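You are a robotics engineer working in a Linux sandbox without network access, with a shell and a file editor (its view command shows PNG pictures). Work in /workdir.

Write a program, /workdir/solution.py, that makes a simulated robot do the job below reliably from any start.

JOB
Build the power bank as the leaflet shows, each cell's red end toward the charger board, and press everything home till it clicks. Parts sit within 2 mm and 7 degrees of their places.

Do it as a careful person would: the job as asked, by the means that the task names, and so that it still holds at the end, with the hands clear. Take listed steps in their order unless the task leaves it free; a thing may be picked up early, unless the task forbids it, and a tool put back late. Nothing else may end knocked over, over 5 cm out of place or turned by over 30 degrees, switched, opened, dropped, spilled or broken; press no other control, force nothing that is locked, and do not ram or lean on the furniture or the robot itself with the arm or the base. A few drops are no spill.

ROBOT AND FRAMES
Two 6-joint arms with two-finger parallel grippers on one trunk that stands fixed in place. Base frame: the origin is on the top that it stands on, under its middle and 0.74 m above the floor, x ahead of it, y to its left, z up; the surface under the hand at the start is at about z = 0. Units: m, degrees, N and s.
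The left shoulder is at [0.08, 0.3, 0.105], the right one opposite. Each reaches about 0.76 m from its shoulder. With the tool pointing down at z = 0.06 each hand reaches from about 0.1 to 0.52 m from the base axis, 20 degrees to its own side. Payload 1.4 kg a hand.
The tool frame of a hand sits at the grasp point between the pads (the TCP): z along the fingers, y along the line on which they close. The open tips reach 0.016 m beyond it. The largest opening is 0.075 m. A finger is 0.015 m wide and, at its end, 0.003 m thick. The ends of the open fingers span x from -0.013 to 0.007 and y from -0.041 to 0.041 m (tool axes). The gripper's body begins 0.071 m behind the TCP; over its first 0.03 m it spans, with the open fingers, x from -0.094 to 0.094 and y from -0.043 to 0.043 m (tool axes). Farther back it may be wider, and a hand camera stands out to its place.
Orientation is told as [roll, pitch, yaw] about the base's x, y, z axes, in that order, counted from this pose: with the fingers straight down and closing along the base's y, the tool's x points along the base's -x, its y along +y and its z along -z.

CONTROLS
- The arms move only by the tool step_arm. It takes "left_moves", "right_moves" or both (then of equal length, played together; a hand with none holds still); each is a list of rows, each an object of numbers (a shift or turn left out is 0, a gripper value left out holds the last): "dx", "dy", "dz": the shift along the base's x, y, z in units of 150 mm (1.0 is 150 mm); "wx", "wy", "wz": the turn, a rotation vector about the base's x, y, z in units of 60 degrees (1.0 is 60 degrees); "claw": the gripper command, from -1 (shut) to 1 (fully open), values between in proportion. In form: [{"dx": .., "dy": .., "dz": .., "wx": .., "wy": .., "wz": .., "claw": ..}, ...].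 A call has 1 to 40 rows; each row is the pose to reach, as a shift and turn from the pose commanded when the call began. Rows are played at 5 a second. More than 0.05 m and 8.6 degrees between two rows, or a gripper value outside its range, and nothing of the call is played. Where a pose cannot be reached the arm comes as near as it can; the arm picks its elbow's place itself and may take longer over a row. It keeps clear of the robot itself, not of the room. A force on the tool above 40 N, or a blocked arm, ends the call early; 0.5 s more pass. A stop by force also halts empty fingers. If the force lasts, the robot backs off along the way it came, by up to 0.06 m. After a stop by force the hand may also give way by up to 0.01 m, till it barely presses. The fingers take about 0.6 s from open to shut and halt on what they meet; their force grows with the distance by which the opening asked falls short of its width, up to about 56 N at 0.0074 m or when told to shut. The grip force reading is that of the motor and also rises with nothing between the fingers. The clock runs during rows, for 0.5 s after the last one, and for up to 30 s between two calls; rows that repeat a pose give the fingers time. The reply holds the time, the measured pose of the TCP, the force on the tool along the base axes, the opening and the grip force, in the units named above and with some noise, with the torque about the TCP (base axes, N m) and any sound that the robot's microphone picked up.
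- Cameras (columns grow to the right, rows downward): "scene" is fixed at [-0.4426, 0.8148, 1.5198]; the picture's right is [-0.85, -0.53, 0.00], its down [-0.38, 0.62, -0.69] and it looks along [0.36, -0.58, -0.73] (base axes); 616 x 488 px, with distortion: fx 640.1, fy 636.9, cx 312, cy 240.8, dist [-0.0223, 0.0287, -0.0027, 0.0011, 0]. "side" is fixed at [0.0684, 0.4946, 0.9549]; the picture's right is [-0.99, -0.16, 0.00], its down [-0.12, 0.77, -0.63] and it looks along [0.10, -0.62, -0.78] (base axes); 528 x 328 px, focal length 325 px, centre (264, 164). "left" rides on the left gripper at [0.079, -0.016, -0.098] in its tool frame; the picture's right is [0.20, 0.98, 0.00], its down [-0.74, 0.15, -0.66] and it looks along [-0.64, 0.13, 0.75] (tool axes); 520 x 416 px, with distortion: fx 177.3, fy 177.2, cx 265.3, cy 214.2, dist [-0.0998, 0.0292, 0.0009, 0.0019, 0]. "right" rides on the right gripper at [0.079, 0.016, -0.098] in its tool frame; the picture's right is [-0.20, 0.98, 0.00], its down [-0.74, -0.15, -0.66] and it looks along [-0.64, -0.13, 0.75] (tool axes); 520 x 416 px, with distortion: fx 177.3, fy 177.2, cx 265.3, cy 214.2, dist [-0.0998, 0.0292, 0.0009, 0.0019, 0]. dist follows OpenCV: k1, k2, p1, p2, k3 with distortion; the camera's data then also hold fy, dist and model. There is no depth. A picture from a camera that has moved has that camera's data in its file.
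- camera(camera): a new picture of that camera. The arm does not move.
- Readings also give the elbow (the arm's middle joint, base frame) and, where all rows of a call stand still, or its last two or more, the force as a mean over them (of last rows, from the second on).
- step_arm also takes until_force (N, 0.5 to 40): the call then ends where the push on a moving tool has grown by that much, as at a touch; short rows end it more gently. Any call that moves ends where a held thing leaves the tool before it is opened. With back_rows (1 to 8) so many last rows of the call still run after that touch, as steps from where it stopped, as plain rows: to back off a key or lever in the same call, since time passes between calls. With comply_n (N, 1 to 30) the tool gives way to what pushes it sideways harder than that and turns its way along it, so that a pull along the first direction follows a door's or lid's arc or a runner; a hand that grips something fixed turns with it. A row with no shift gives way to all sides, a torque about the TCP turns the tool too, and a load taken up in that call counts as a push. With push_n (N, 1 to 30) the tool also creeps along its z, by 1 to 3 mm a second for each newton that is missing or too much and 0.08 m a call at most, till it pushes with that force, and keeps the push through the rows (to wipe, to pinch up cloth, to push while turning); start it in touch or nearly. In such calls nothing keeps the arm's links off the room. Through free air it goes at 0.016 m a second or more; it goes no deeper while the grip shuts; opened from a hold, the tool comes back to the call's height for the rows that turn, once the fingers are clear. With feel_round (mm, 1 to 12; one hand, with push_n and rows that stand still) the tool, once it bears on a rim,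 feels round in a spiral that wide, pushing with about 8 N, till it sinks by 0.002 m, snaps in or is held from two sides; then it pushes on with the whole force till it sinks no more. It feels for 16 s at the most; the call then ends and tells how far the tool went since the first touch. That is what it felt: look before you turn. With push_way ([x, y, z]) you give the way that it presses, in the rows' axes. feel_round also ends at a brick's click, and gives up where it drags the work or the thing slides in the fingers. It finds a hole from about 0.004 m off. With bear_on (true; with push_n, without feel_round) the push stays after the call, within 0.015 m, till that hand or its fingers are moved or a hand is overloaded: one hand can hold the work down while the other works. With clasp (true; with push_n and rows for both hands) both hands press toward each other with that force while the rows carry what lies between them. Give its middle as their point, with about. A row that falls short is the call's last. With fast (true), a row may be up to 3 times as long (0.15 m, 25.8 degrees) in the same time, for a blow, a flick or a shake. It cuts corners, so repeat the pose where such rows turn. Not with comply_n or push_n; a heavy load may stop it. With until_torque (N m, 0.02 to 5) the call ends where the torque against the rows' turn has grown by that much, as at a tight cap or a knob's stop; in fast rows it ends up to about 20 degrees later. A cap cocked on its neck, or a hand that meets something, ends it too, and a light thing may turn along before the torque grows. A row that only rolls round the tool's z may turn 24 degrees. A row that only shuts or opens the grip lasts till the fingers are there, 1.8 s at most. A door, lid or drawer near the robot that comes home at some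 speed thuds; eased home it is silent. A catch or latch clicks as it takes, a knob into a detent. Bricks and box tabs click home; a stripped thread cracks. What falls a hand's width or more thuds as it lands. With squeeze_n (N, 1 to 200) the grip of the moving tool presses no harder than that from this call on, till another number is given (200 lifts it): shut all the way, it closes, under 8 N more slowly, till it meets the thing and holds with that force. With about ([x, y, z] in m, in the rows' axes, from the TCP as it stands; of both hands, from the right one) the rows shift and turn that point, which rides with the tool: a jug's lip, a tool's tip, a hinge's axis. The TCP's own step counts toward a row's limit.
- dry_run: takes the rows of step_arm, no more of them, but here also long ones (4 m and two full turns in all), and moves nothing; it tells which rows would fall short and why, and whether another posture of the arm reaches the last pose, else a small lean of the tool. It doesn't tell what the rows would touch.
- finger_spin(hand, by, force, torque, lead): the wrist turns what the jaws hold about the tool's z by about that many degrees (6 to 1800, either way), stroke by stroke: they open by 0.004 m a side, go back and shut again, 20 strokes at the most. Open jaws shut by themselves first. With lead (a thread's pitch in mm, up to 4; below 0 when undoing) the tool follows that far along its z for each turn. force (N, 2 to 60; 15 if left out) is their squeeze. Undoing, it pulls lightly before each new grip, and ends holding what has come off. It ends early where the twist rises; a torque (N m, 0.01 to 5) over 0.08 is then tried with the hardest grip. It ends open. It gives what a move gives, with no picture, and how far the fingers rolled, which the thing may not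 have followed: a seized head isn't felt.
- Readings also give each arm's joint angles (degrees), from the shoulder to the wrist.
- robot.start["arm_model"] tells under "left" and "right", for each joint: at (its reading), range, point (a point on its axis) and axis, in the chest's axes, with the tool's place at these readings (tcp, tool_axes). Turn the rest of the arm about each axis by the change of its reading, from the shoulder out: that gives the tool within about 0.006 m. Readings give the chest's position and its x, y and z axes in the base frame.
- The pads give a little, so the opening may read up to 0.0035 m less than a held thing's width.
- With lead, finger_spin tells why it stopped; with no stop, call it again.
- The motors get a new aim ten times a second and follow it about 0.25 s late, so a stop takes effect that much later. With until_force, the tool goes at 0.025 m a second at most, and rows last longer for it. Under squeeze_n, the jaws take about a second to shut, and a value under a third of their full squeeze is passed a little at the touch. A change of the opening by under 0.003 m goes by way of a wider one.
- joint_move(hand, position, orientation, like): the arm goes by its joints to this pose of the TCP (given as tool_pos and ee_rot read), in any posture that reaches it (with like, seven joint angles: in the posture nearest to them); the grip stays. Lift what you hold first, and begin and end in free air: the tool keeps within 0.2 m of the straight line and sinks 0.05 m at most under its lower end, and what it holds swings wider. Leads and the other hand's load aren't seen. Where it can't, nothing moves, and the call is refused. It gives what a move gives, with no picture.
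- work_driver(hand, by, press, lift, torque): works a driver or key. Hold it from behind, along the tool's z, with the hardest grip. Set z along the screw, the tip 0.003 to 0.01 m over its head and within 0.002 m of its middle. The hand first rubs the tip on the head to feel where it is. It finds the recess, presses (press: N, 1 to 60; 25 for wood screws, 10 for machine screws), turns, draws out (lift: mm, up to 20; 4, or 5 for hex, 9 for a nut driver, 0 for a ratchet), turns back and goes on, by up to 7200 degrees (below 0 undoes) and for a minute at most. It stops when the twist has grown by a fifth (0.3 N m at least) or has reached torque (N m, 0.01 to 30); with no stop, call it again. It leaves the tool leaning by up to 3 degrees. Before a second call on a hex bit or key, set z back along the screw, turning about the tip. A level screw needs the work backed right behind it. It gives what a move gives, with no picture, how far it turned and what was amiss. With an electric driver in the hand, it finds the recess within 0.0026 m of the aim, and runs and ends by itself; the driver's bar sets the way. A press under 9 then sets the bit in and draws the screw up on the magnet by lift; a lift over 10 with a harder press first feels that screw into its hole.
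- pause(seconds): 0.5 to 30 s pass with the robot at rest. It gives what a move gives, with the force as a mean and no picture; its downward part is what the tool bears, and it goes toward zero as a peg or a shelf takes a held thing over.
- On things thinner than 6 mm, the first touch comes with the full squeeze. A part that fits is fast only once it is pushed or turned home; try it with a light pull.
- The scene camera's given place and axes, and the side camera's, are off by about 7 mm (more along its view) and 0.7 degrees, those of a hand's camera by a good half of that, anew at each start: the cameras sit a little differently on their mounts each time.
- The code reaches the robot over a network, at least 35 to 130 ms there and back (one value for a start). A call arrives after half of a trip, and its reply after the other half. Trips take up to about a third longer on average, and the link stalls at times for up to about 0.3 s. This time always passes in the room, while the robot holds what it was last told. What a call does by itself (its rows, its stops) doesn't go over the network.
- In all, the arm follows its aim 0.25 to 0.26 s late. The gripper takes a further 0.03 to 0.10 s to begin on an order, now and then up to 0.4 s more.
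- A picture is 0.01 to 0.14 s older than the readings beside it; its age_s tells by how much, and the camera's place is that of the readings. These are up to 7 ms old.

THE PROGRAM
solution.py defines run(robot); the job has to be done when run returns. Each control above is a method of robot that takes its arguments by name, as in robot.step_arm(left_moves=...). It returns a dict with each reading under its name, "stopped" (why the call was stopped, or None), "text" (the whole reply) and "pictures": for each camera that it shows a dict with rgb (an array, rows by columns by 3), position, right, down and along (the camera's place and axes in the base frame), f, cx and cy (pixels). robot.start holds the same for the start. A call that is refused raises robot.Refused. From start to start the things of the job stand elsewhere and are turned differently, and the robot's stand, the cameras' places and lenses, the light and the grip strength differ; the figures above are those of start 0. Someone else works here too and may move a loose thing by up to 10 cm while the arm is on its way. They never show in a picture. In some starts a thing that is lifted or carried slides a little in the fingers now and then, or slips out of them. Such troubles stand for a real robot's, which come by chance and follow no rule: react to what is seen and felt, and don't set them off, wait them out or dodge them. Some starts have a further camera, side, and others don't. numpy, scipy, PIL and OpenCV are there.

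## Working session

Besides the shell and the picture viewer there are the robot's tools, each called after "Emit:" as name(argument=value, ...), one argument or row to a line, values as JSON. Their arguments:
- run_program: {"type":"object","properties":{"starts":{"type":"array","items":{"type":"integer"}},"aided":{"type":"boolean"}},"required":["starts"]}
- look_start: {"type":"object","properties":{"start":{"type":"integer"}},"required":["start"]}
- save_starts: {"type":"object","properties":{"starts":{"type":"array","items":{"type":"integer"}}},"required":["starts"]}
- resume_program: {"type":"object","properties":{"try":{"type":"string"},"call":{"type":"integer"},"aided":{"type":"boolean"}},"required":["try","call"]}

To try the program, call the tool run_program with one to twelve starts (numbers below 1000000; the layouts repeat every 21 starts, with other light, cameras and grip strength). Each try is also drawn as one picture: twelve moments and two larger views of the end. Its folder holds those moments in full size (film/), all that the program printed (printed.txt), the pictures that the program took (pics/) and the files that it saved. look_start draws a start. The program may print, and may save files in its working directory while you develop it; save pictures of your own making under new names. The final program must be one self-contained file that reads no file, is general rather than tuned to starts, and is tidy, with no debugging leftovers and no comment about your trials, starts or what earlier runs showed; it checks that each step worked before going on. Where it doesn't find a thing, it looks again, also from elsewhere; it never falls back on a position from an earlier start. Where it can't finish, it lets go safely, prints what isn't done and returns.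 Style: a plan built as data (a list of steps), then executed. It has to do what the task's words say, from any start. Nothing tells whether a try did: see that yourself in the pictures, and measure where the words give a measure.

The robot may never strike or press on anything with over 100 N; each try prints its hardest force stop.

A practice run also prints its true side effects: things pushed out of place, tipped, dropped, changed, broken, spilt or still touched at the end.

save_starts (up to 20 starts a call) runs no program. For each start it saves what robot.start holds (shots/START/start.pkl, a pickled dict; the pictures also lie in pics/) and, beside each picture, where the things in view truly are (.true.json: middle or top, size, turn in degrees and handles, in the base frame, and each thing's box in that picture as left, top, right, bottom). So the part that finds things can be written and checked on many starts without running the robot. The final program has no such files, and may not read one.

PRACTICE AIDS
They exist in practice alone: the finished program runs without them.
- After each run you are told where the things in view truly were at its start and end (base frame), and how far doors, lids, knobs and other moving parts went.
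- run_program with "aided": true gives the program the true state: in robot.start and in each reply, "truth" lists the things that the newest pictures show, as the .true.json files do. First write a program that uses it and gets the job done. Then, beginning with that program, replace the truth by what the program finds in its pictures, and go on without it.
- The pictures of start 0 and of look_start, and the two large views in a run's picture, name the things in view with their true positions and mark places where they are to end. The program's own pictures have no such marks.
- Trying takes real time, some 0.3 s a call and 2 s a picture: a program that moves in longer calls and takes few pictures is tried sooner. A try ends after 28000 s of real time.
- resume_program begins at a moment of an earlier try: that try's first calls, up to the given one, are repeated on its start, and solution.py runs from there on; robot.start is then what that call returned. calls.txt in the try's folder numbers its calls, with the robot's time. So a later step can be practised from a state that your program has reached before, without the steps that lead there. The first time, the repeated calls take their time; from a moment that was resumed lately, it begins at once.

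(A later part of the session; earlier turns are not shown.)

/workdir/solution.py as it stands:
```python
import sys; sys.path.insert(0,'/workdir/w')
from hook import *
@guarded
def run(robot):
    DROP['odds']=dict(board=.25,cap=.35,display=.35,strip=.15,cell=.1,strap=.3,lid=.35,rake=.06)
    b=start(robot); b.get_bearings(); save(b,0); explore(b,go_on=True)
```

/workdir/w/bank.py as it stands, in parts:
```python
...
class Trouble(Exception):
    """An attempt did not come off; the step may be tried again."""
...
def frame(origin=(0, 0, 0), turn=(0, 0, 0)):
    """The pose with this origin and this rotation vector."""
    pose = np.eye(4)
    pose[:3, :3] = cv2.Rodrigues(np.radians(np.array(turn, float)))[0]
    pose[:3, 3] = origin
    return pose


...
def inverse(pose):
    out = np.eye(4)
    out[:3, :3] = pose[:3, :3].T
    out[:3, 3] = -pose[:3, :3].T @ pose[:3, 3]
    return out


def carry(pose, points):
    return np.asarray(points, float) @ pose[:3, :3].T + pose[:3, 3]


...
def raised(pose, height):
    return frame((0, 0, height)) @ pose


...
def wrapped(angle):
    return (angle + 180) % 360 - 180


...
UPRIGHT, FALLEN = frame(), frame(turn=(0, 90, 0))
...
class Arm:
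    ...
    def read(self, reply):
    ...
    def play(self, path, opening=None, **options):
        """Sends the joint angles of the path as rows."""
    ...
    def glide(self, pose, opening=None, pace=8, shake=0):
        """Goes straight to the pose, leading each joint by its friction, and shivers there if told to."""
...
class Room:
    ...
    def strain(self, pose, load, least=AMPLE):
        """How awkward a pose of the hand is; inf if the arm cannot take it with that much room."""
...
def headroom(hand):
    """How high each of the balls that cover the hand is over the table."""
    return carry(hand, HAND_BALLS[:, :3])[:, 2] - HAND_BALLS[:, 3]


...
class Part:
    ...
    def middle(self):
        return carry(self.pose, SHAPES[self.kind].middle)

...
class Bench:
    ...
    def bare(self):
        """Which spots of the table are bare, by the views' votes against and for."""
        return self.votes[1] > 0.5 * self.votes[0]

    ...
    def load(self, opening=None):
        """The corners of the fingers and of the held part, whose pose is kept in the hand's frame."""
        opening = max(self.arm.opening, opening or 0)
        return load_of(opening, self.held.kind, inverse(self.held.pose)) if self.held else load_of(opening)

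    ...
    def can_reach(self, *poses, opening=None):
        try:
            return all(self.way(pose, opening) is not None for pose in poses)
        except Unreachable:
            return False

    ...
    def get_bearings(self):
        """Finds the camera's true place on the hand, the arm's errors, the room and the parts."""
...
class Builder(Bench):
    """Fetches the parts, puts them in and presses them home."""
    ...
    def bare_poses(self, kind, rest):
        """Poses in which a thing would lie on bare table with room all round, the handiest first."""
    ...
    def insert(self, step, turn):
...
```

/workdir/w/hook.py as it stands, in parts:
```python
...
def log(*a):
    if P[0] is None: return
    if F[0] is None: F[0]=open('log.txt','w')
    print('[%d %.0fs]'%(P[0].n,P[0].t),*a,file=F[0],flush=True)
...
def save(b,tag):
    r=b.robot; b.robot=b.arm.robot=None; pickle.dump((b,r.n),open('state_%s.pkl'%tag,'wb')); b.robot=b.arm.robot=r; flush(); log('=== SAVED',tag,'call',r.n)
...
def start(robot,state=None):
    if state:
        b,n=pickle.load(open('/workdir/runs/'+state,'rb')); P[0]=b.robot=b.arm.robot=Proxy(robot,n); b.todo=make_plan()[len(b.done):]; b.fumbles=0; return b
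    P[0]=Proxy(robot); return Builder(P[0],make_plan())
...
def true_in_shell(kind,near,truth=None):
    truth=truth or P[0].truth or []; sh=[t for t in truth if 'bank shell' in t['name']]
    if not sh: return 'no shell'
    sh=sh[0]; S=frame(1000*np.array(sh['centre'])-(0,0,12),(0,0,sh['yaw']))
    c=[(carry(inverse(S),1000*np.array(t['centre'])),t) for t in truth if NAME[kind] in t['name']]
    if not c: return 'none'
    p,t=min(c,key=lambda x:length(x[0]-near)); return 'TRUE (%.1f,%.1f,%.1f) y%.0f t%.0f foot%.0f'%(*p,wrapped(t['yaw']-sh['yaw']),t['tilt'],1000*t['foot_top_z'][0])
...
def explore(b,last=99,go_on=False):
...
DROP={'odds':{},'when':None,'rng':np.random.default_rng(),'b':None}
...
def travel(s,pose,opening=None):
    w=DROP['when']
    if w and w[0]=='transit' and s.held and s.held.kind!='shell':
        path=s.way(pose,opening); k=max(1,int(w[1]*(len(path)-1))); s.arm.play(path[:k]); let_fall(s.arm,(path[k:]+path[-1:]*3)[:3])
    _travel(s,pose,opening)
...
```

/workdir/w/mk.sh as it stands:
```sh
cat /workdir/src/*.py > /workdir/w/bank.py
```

```bash
cd /workdir; cat src/d_arm.py src/f_room.py
```

```text
# ---------------------------------------------------------------- the arm

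JOINTS = [0, 1, 3, 4, 5, 6]
STIFFNESS = np.array([85, 85, 85, 10, 10, 10]) * np.pi / 180 * 1000
DRAG = np.array([0.3, 0.42, 0.55, 0.45, 0.4, 0.35])
SHIVER = np.array([1.3, 1.7, -1.7, 1.3, -1.3, 1.3])


def shivering(joints, size=1.0):
    """A dying shiver about the joint angles, which frees the joints from their friction."""
    return [joints + SHIVER * share * (-1) ** k for k, share in enumerate(np.linspace(size, 0, round(12 * size)))]


class Chain:
    """The arm's kinematics, with errors: offsets of the joints, the stand's height and lean, the sag."""

    # Joint offsets, their sag under the hand's weight, the stand's height and lean, the hand's mounting.
    USUAL = np.array([0, 0, 0, 0, 0, 0.16, 0.03, 0.95, 1.3, 0, 0, -0.77, -1.4, 0, 0, 0.1, 0])
    DOUBTS = np.array([3, 3, 3, 3, 3, 0.03, 0.05, 0.25, 0.3, 1.5, 0.2, 0.2, 0.6, 0.8, 0.7, 0.2, 0.2])

    def __init__(self, start):
        model, chest = start['arm_model']['right'], np.array(start['chest position'])
        self.zero, self.limits = np.array(model['at'])[JOINTS], np.array(model['range'])[JOINTS]
        self.points = 1000 * (np.array(model['point'])[JOINTS] + chest)
        self.axes = unit(np.array(model['axis'])[JOINTS])
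        self.rest = from_axes(1000 * (model['tcp'] + chest), *model['tool_axes']) @ TIP
        self.foot = self.points[0] * (1, 1, 0)
        self.set_errors(np.zeros(len(self.DOUBTS)))

    def set_errors(self, errors):
        self.errors = errors
        self.offsets, self.sag = np.r_[0, errors[:5]], np.r_[0, errors[5:9], 0]
        self.stand = frame((0, 0, errors[9]), (*errors[10:12], 0))
        self.hand = self.rest @ frame(errors[12:15], (*errors[15:17], 0))

    def stiff_links(self, angles):
        pose, points, axes = self.stand, [], []
        for point, axis, angle in zip(self.points, self.axes, np.radians(angles)):
            points.append(pose[:3, :3] @ point + pose[:3, 3])
            axes.append(pose[:3, :3] @ axis)
            turn = np.eye(4)
            turn[:3, :3] = cv2.Rodrigues(axis * angle)[0]
            turn[:3, 3] = point - turn[:3, :3] @ point
            pose = pose @ turn
        return pose @ self.hand, np.array(points), np.array(axes)

    def links(self, joints):
        """The hand's pose, and a point on each joint's axis and that axis."""
        angles = joints + self.offsets - self.zero
        pose, points, axes = self.stiff_links(angles)
        if not self.sag.any():
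            return pose, points, axes
        levers = carry(pose, (-40, 0, -110)) - points
        return self.stiff_links(angles + self.sag * (levers[:, 0] * axes[:, 1] - levers[:, 1] * axes[:, 0]) / 100)

    def pose(self, joints):
        return self.links(joints)[0]

    def rates(self, joints):
        """The hand's pose, and the step that it makes for a degree of each joint."""
        pose, points, axes = self.links(joints)
        return pose, np.vstack([np.radians(np.cross(axes, pose[:3, 3] - points)).T, axes.T])

    def solve(self, pose, joints=None):
        """The joint angles for a pose of the hand, or None."""
        if joints is None:
            wrist = carry(pose, (-45, 0, -150)) - self.foot
            swing = heading(wrist)
            joints = np.array([swing, 15, 95, 60, 90, wrapped(swing - heading(np.cross(pose[:3, 1], UP)))])
        for _ in range(20):
            now, rates = self.rates(joints)
            error = offset(pose, now)
            if np.abs(error).max() < 1e-3:
                return joints
            change = np.linalg.solve(rates.T @ rates + 1e-5 * np.eye(6), rates.T @ error)
            joints = joints + change * min(1, 30 / np.abs(change).max())
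        return None

    def calibrate(self, sights):
        """Fits the errors to sights of one thing at rest: pairs of a view and the thing's fit there."""
        held = [inverse(view.hand) @ fit.pose for view, fit in sights]
        weights = [np.linalg.cholesky(np.linalg.inv(fit.doubt + spread(0.5, 0.5, 0.5, 0.2, 0.2, 0.2))).T
                   for _, fit in sights]

        def thing(guess):
            return frame((guess[0], guess[1], 0), (0, 0, guess[2]))

        def misfit(guess):
            self.set_errors(guess[3:])
            return np.concatenate([weight @ offset(self.pose(view.joints) @ lay, thing(guess))
                                   for (view, _), lay, weight in zip(sights, held, weights)])

        start = sights[0][1].pose
        guess = np.r_[start[:2, 3], heading(start[:3, 0]), self.errors]
        prior = np.diag(np.r_[0, 0, 0, self.DOUBTS ** -2.0])
        for width in (1000, 1000, 10, 4, 3):
            gaps = misfit(guess)
            slopes = np.array([misfit(guess + 0.05 * step) - gaps for step in np.eye(len(guess))]) / 0.05
            trust = np.repeat(1 / (1 + (length(gaps.reshape(-1, 6)) / width) ** 2), 6)
            guess = guess - np.linalg.solve(slopes * trust @ slopes.T + prior,
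                                            slopes * trust @ gaps + prior @ (guess - np.r_[0, 0, 0, self.USUAL]))
        return thing(guess), length(misfit(guess).reshape(-1, 6))

    def slack(self, joints):
        return np.minimum(joints - self.limits[:, 0], self.limits[:, 1] - joints).min()


class Arm:
    """The right arm. Its soft joints are steered one by one, allowing for their friction."""

    def __init__(self, robot):
        self.robot = robot
        self.sounds = []
        self.told, self.chain = Chain(robot.start), Chain(robot.start)
        self.chain.set_errors(Chain.USUAL)
        self.read(robot.start)
        self.aim, self.goal = self.reading, self.joints

    def read(self, reply):
        turn = Rotation.from_euler('xyz', reply['right_ee_rot'], degrees=True).as_rotvec(degrees=True)
        self.reading = frame(1000 * np.array(reply['right_tool_pos']), turn) @ DOWN
        rough = np.array(reply['right_joint angles'])[JOINTS]
        joints = self.told.solve(self.reading @ TIP, rough)
        self.joints = rough if joints is None else joints
        self.opening = 1000 * reply['right_width']
        self.force = np.array(reply.get('right_mean force', reply['right_force']))
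        self.listen(reply)

    def listen(self, reply):
        """Notes the snaps with which parts go home, and the pops with which they come loose again."""
        self.sounds += re.findall('snap|pop', ' '.join(re.findall('heard: .*', reply['text'])))

    @property
    def clicked(self):
        return self.sounds[-1:] == ['snap']

    def fastened(self, since=0):
        """How many parts more are fast, by the sounds from that one on."""
        return self.sounds[since:].count('snap') - self.sounds[since:].count('pop')

    @property
    def pose(self):
        return self.chain.pose(self.joints)

    def solve(self, pose):
        joints = self.chain.solve(pose, self.goal)
        if joints is None:
            raise Trouble('a pose is out of reach')
        return joints

    def tool(self, joints):
        """The tool's pose, as the robot reckons it, at these joint angles."""
        return self.told.pose(np.clip(joints, *(self.told.limits + (0.3, -0.3)).T)) @ inverse(TIP)

    def rows(self, poses, opening=None):
        """The poses as rows; their turns run on past 180 degrees."""
        claw = {} if opening is None else {'claw': float(np.clip(opening / 37.5 - 1, -1, 1))}
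        steps = [np.zeros(6)] + [offset(pose, self.aim) for pose in poses]
        for last, step in zip(steps, steps[1:]):
            if length(step[3:] - last[3:]) > 180:
                step[3:] -= 360 * unit(step[3:])
        return [dict(zip(('dx', 'dy', 'dz', 'wx', 'wy', 'wz'), (step / np.repeat((150, 60), 3)).tolist()), **claw)
                for step in steps[1:]]

    def allows(self, path, opening=None):
        """Whether the robot itself finds the path, and a shiver at its end, in reach and clear of its body."""
        path = path[::-(len(path) // 36 + 1)][::-1] + [path[-1] + SHIVER, path[-1] - SHIVER]
        reply = self.robot.dry_run(right_moves=self.rows(map(self.tool, path), opening))
        self.listen(reply)
        if 'no clear posture' in reply['text']:
            raise Unreachable('a pose is too close to the robot')
        return 'fall short' not in reply['text']

    def play(self, path, opening=None, **options):
        """Sends the joint angles of the path as rows."""
        poses, last = [], self.aim
        for pose in map(self.tool, path):
            step = offset(pose, last)
            count = int(max(length(step[:3]) / 45, length(step[3:]) / 8)) + 1
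            poses += [nudged(last, step * (k + 1) / count) for k in range(count)]
            last = pose
        self.goal = path[-1]
        while poses:
            count = next((k for k, pose in enumerate(poses[:40]) if length(offset(pose, self.aim)[3:]) > 165), 40)
            some, poses = poses[:count], poses[count:]
            reply = self.robot.step_arm(right_moves=self.rows(some, opening), **options)
            self.read(reply)
            if reply['stopped'] or 'out of reach' in reply['text']:
                self.aim, self.goal = self.reading, self.joints
                raise Trouble(reply['stopped'] or 'a pose is out of reach')
            self.aim = some[-1]

    def glide(self, pose, opening=None, pace=8, shake=0):
        """Goes straight to the pose, leading each joint by its friction, and shivers there if told to."""
        start = self.chain.pose(self.goal)
        step = offset(pose, start)
        count = int(max(length(step[:3]) / pace, length(step[3:]) / 5)) + 1
        path = [self.solve(nudged(start, step * k / count)) for k in range(count + 1)]
        led = [b + DRAG * np.clip((b - a) / (0.1 / count), -1, 1) for a, b in zip(path, path[1:])]
        self.play(led + (shivering(path[-1], shake) if shake else led[-1:] * 3 + path[-1:]), opening)

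    def settle(self, pose, opening=None, within=0.6, tries=2):
        """Brings the fingertips to a pose in free air. What the arm stays off shows where its aim truly lies."""
        for _ in range(tries):
            if length(offset(pose, self.chain.pose(self.goal))) > 3:
                self.glide(pose, opening, shake=1)
            else:
                self.play(shivering(self.solve(pose)), opening)
            error = offset(self.reading, self.aim)
            if length(self.force) < 3.5:
                scatter = length(pose[:3, 3] - self.chain.foot) / 60
                self.aim = nudged(self.aim, error * np.clip(length(error[:3]) / scatter, 0.3, 0.9))
            if length(error[:2]) < within and abs(error[2]) < 2 * within:
                break

    def make_up(self, pose, within):
        """Goes to the pose anew if the fingertips have stayed off it and bear on nothing; a share of that is the aim's fault."""
        for shares in ((0.5, 0.5, 0.9, 0.5, 0.5, 0.5), 0.55):
            if length(offset(self.pose, pose)[:3]) > within and length(self.force) < 4:
                self.aim, self.goal = nudged(self.aim, offset(self.reading, self.aim) * shares), self.joints
                self.glide(pose)

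    def push(self, pose, force):
        """Aims so far under the pose that the fingertips press down there with about that force (N)."""
        joints = self.solve(pose)
        bent = joints - force * np.degrees(self.chain.rates(joints)[1][2]) / STIFFNESS
        self.play([(self.goal + bent) / 2, bent, bent])

    def grip(self, opening, squeeze=None):
        """Moves the fingers alone."""
        self.play([self.goal] * 4, opening, **({'squeeze_n': squeeze} if squeeze else {}))


# ---------------------------------------------------------------- the room

# Balls that cover the hand but for its fingers, and the wider ones that the robot keeps clear of itself.
HAND_BALLS = np.array([(77, 16, -100, 23), (-45, 0, -110, 48), (-17, 36, -80, 26), (-17, -36, -80, 26),
                       (-15, 45, -55, 20), (-15, -45, -55, 20), (-45, 42, -65, 20), (-45, -42, -65, 20)], float)
GUARD_BALLS = np.array([(84, 20, -134, 46), (-22, 29, -76, 71), (-20, -37, -77, 64), (2, 41, -22, 40),
                        (3, -40, -19, 39), (-63, 0, -203, 78)], float)
LEAFLET_LEAN = np.radians(22)
CRUISE = 42
AMPLE, TIGHT = 8, 1


def load_of(opening, kind=None, hold=None):
    """The corners of the fingers, and of the part that they hold, in the hand's frame."""
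    fingers = [finger_points(side, opening)[:2].reshape(-1, 3) for side in (-1, 1)]
    return np.vstack(fingers + ([carry(inverse(hold), SHAPES[kind].corners)] if kind else []))


def distance_to_segment(points, a, b):
    share = np.clip((points - a) @ (b - a) / ((b - a) @ (b - a)), 0, 1)
    return length(points - a - share[:, None] * (b - a))


class Room:
    """What the arm keeps clear of. Until the wall and the leaflets are seen, it assumes them close by."""

    def __init__(self, arm):
        self.chain, self.told = arm.chain, arm.told
        self.wall = frame((300, -630, 0), (0, 0, -90))
        self.stand = frame((470, -300, 0))
        self.leaflets = np.arange(-500, 700, 10.0)

    def measure(self, views):
        """Finds the lines where the table meets the wall and the leaflets; their x points off the table."""
        self.wall = self.border(views, -90, range(270, 520, 4), np.arange(20, 420, 8.0)) @ frame((10, 0, 0))
        self.stand = self.border(views, 0, range(380, 560, 4), np.arange(-280, 100, 8.0))
        along = np.arange(-500, 700, 10.0)
        behind = carry(self.stand, [(x, y, 0) for y in along for x in range(10, 80, 10)])
        bare = (consensus(views, View.shows_table, behind).reshape(len(along), -1) > 0.6).any(1)
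        self.leaflets = along[ndimage.binary_opening(~ndimage.binary_opening(bare, np.ones(3)), np.ones(9))]

    def border(self, views, way, distances, along):
        best, distances = [], np.array(distances)
        for turn in np.arange(-8, 8.1, 1):
            line_frame = frame(self.chain.foot, (0, 0, way + turn))
            points = carry(line_frame, [(x, y, 0) for x in distances for y in along])
            green = consensus(views, View.greenness, points).reshape(len(distances), -1)
            steps = np.nan_to_num(green[:-4] + green[1:-3] - green[3:-1] - green[4:]).clip(-0.2, 0.2).mean(1) / 2
            best.append((steps.max(), line_frame @ frame((distances[steps.argmax() + 2], 0, 0))))
        contrast, pose = max(best, key=first)
        if contrast < 0.01:
            raise Trouble("the table's border was not seen")
        return pose

    def gaps(self, points):
        """How far each point is from the wall, the leaflets and the mast."""
        x, y, z = carry(inverse(self.stand), points).T
        before = z * np.sin(LEAFLET_LEAN) - x * np.cos(LEAFLET_LEAN)
        beside = np.abs(y[:, None] - np.r_[self.leaflets, 1e4]).min(1) - 6
        return np.min([-carry(inverse(self.wall), points)[:, 0], np.maximum(before, beside), length(points[:, :2]) - 62], 0)

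    def own_gap(self, joints):
        """The room that is left, as the robot reckons it, between the hand and the arm's foot or its upper link."""
        hand, points, _ = self.told.links(joints)
        balls = carry(hand, GUARD_BALLS[:, :3])
        foot = length(np.maximum(np.abs(balls - self.told.foot) - (7, 76, 50), 0))
        return (np.minimum(foot, distance_to_segment(balls, *points[1:3]) - 15) - GUARD_BALLS[:, 3]).min()

    def gap(self, joints, load):
        """The least room that the arm has, and its load: the corners of the fingers and of what they hold."""
        hand, points, _ = self.chain.links(joints)
        balls, sizes, load = carry(hand, HAND_BALLS[:, :3]), HAND_BALLS[:, 3], carry(hand, load)
        return np.r_[self.gaps(points[2:]) - (45, 48, 55, 45), self.gaps(balls) - sizes, self.gaps(load), balls[:, 2] - sizes + 5,
                     distance_to_segment(load, self.chain.foot, self.chain.foot + 70 * UP) - 38, self.own_gap(joints) + 12].min()

    def strain(self, pose, load, least=AMPLE):
        """How awkward a pose of the hand is; inf if the arm cannot take it with that much room."""
        joints = self.chain.solve(pose)
        if joints is None:
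            return np.inf
        slack, gap = self.chain.slack(joints), self.gap(joints, load)
        if slack < 2.5 or gap < least:
            return np.inf
        return abs(joints[5]) / 60 + np.exp((10 - slack) / 5) + np.exp((25 - gap) / 10) + 3 * max(0, AMPLE - gap)

    def leg(self, a, b):
        """Joint angles from a to b, along which the fingertips' height changes evenly."""
        ends = self.chain.pose(a), self.chain.pose(b)
        count = int(max(np.abs(b - a).max() / 7, length(ends[1][:3, 3] - ends[0][:3, 3]) / 35)) + 2
        path = []
        for share in np.sin(np.linspace(0, np.pi / 2, count + 1)[1:]) * 0.4 + np.linspace(0, 0.6, count + 1)[1:]:
            joints = a + share * (b - a)
            pose = self.chain.pose(joints)
            lack = ends[0][2, 3] + share * (ends[1][2, 3] - ends[0][2, 3]) - pose[2, 3]
            level = self.chain.solve(raised(pose, lack), joints)
            path.append(level if level is not None and (lack > 0 or self.chain.slack(level) > 2) else joints)
        return path

    def routes(self, start, goal, load):
        """The ways between two sets of joint angles, direct or by poses nearer to the middle: the clear ones, then the tight."""
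        def hub(joints, most):
            swing = np.clip(joints[0], -most, most)
            pose = frame(self.chain.foot + 240 * direction(swing) + (0, 0, 70), (0, 0, swing - joints[5])) @ DOWN
            return self.chain.solve(pose, np.r_[swing, 10, 100, 60, 90, joints[5]])

        least, tight = min(self.gap(start, load) - 3, self.gap(goal, load) - 3, 15), []
        out, back = hub(start, 30), hub(goal, 30)
        for stops in ([], [out], [back], [out, back], [hub(start, 55), hub(goal, 55)]):
            stops = [start, *stops, goal]
            path = [joints for a, b in zip(stops, stops[1:]) for joints in self.leg(a, b)]
            if (gap := min(self.gap(joints, load) for joints in path)) > least:
                yield path
            elif gap > 4:
                tight.append((-gap, path))
        yield from (path for _, path in sorted(tight, key=first))


def consensus(views, reading, points):
    """For each point, the mean of what the views read there, the nearer ones counting more."""
    read = np.array([reading(view, points) for view in views])
    weights = np.array([length(points - view.camera[:3, 3]) ** -4 for view in views]) * np.isfinite(read)
    return np.nansum(read * weights, 0) / np.where(weights.any(0), weights.sum(0), np.nan)
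```

```bash
cd /workdir; cat > w/sol_mix.py <<'E'
import sys; sys.path.insert(0,'/workdir/w')
from hook import *
import hook, re
N=int(re.findall(r'start(\d+)',os.getcwd())[-1]) if re.findall(r'start(\d+)',os.getcwd()) else -1
rng=np.random.default_rng(N+1)
left={'strap':4,'shell':1}
prev=Builder.pick_up
def flipped(s,part):
    t=[t for t in P[0].truth or [] if 'strap' in t['name']]
    log('STRAPS',[(t['centre'],t['tilt'],t['foot_top_z']) for t in t])
    return any(t['tilt']>60 for t in t)
def pick_up(s,part,pick):
    if part.kind=='strap' and flipped(s,part): left['strap']=0
    prev(s,part,pick)
    if MODE=='strap' and part.kind=='strap' and left['strap']>0:
        left['strap']-=1
        hold=inverse(s.held.pose)
        for lean,pose in ((l,p) for l in (75,65,55,45) for p in itertools.islice(s.bare_poses('strap',UPRIGHT),60)):
            done=False
            for sg in (1,-1):
                hand=raised(pose@frame(turn=(0,sg*lean,0))@hold,75)
                if headroom(hand).min()>22 and s.room.strain(hand,s.load())<8 and s.can_reach(hand):
                    s.travel(hand); log('FORCED FLIP',lean); s.arm.play([s.arm.goal]*4,s.arm.opening+25); raise Trouble('the held thing left the tool')
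    if MODE=='shell' and part.kind=='shell' and left['shell']>0:
        left['shell']-=1
        hold=inverse(s.held.pose); best=[]
        for c in [p for p in s.loose if p.kind=='cell']:
            for yaw in range(0,360,15):
              for off in ((60,0),(-60,0),(0,24),(0,-24)):
                pose=frame((*c.middle[:2],0),(0,0,yaw))@frame((off[0],off[1],0))
                pts=carry(pose,[(x,y,0) for x in range(-90,91,10) for y in (-34,0,34)])
                ij=np.rint((pts[:,:2]-(-60,-740))/5).astype(int).clip(0,(119,167))
                hand=raised(pose,c.middle[2]+12)@hold
                if s.room.strain(hand,s.load())<5: best.append((-s.bare[ij[:,0],ij[:,1]].mean(),len(best),hand))
        for sc,_,hand in sorted(best)[:20]:
            if s.can_reach(hand,opening=75):
                s.travel(raised(hand,25)); s.arm.glide(hand); log('FORCED SHELL DROP',sc); s.arm.play([s.arm.goal]*4,75); raise Trouble('the held thing left the tool')
Builder.pick_up=pick_up
MODE='strap' if 140<=N<=143 else 'shell' if 144<=N<=146 else 'natural'
@guarded
def run(robot):
    print('cwd',os.getcwd(),MODE)
    b=start(robot); b.get_bearings()
    if MODE=='strap': b.todo[:]=[s for s in b.todo if s.kind=='strap']
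    if MODE=='shell': b.misplaced=True
    save(b,0); explore(b,last=1 if MODE=='shell' else 99)
E
sh w/mk.sh; cp w/sol_mix.py solution.py; head -3 runs/050_start219/printed.txt; grep -rn "cwd" runs/0*/printed.txt | head -3; python -c "
import ast;ast.parse(open('/workdir/solution.py').read())"
```

```text
charger board: stopped in row 11 (right hand): the held thing left the tool; the commanded pose is now the measured one
charger board: the shell is nowhere to be seen
charger board: the shell is nowhere to be seen
```

```bash
cd /workdir; python - <<'E'
import json,glob,re
L={}
for n in range(21):
    d=json.load(open(f'/workdir/shots/{n}/pics/000_scene.true.json'))
    t=[t for t in d['things'] if 'bank shell' in t['name']][0]
    L[n]=(t['centre'][0],t['centre'][1],t['yaw'])
print(L)
s=open('w/sol_mix.py').read()
s=s.replace("N=int(re.findall(r'start(\\d+)',os.getcwd())[-1]) if re.findall(r'start(\\d+)',os.getcwd()) else -1\nrng=np.random.default_rng(N+1)\n","LAY=%r\n"%L)
s=s.replace("MODE='strap' if 140<=N<=143 else 'shell' if 144<=N<=146 else 'natural'\n","MODE='natural'\n")
s=s.replace("    print('cwd',os.getcwd(),MODE)\n","""    global MODE
    t=[t for t in robot.start['truth'] if 'bank shell' in t['name']][0]
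    N=min(LAY,key=lambda n:np.hypot(LAY[n][0]-t['centre'][0],LAY[n][1]-t['centre'][1])+abs(wrapped(LAY[n][2]-t['yaw']))/500)
    MODE='strap' if 14<=N<=17 else 'shell' if 18<=N<=20 else 'natural'
    print('layout',N,MODE,os.getcwd())
""")
open('w/sol_mix.py','w').write(s)
E
cp w/sol_mix.py solution.py; head -5 solution.py | cut -c1-200; tail -12 solution.py
```

```text
{0: (0.074, -0.51, -72.0), 1: (0.216, -0.326, -2.0), 2: (0.247, -0.271, -89.0), 3: (0.277, -0.269, -93.0), 4: (0.28, -0.32, -90.0), 5: (0.293, -0.294, -91.0), 6: (0.241, -0.18, -157.0), 7: (0.248, -0.208, 88.0), 8: (0.212, -0.358, -9.0), 9: (0.242, -0.303, -4.0), 10: (0.272, -0.325, -98.0), 11: (0.239, -0.223, -63.0), 12: (0.286, -0.251, -81.0), 13: (0.283, -0.328, -91.0), 14: (0.282, -0.311, -86.0), 15: (0.29, -0.206, -89.0), 16: (0.24, -0.282, 0.0), 17: (0.266, -0.328, -82.0), 18: (0.281, -0.307, -105.0), 19: (0.222, -0.244, -88.0), 20: (0.211, -0.249, 106.0)}
import sys; sys.path.insert(0,'/workdir/w')
from hook import *
import hook, re
LAY={0: (0.074, -0.51, -72.0), 1: (0.216, -0.326, -2.0), 2: (0.247, -0.271, -89.0), 3: (0.277, -0.269, -93.0), 4: (0.28, -0.32, -90.0), 5: (0.293, -0.294, -91.0), 6: (0.241, -0.18, -157.0), 7: (0.248,
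left={'strap':4,'shell':1}
MODE='natural'
@guarded
def run(robot):
    global MODE
    t=[t for t in robot.start['truth'] if 'bank shell' in t['name']][0]
    N=min(LAY,key=lambda n:np.hypot(LAY[n][0]-t['centre'][0],LAY[n][1]-t['centre'][1])+abs(wrapped(LAY[n][2]-t['yaw']))/500)
    MODE='strap' if 14<=N<=17 else 'shell' if 18<=N<=20 else 'natural'
    print('layout',N,MODE,os.getcwd())
    b=start(robot); b.get_bearings()
    if MODE=='strap': b.todo[:]=[s for s in b.todo if s.kind=='strap']
    if MODE=='shell': b.misplaced=True
    save(b,0); explore(b,last=1 if MODE=='shell' else 99)
```

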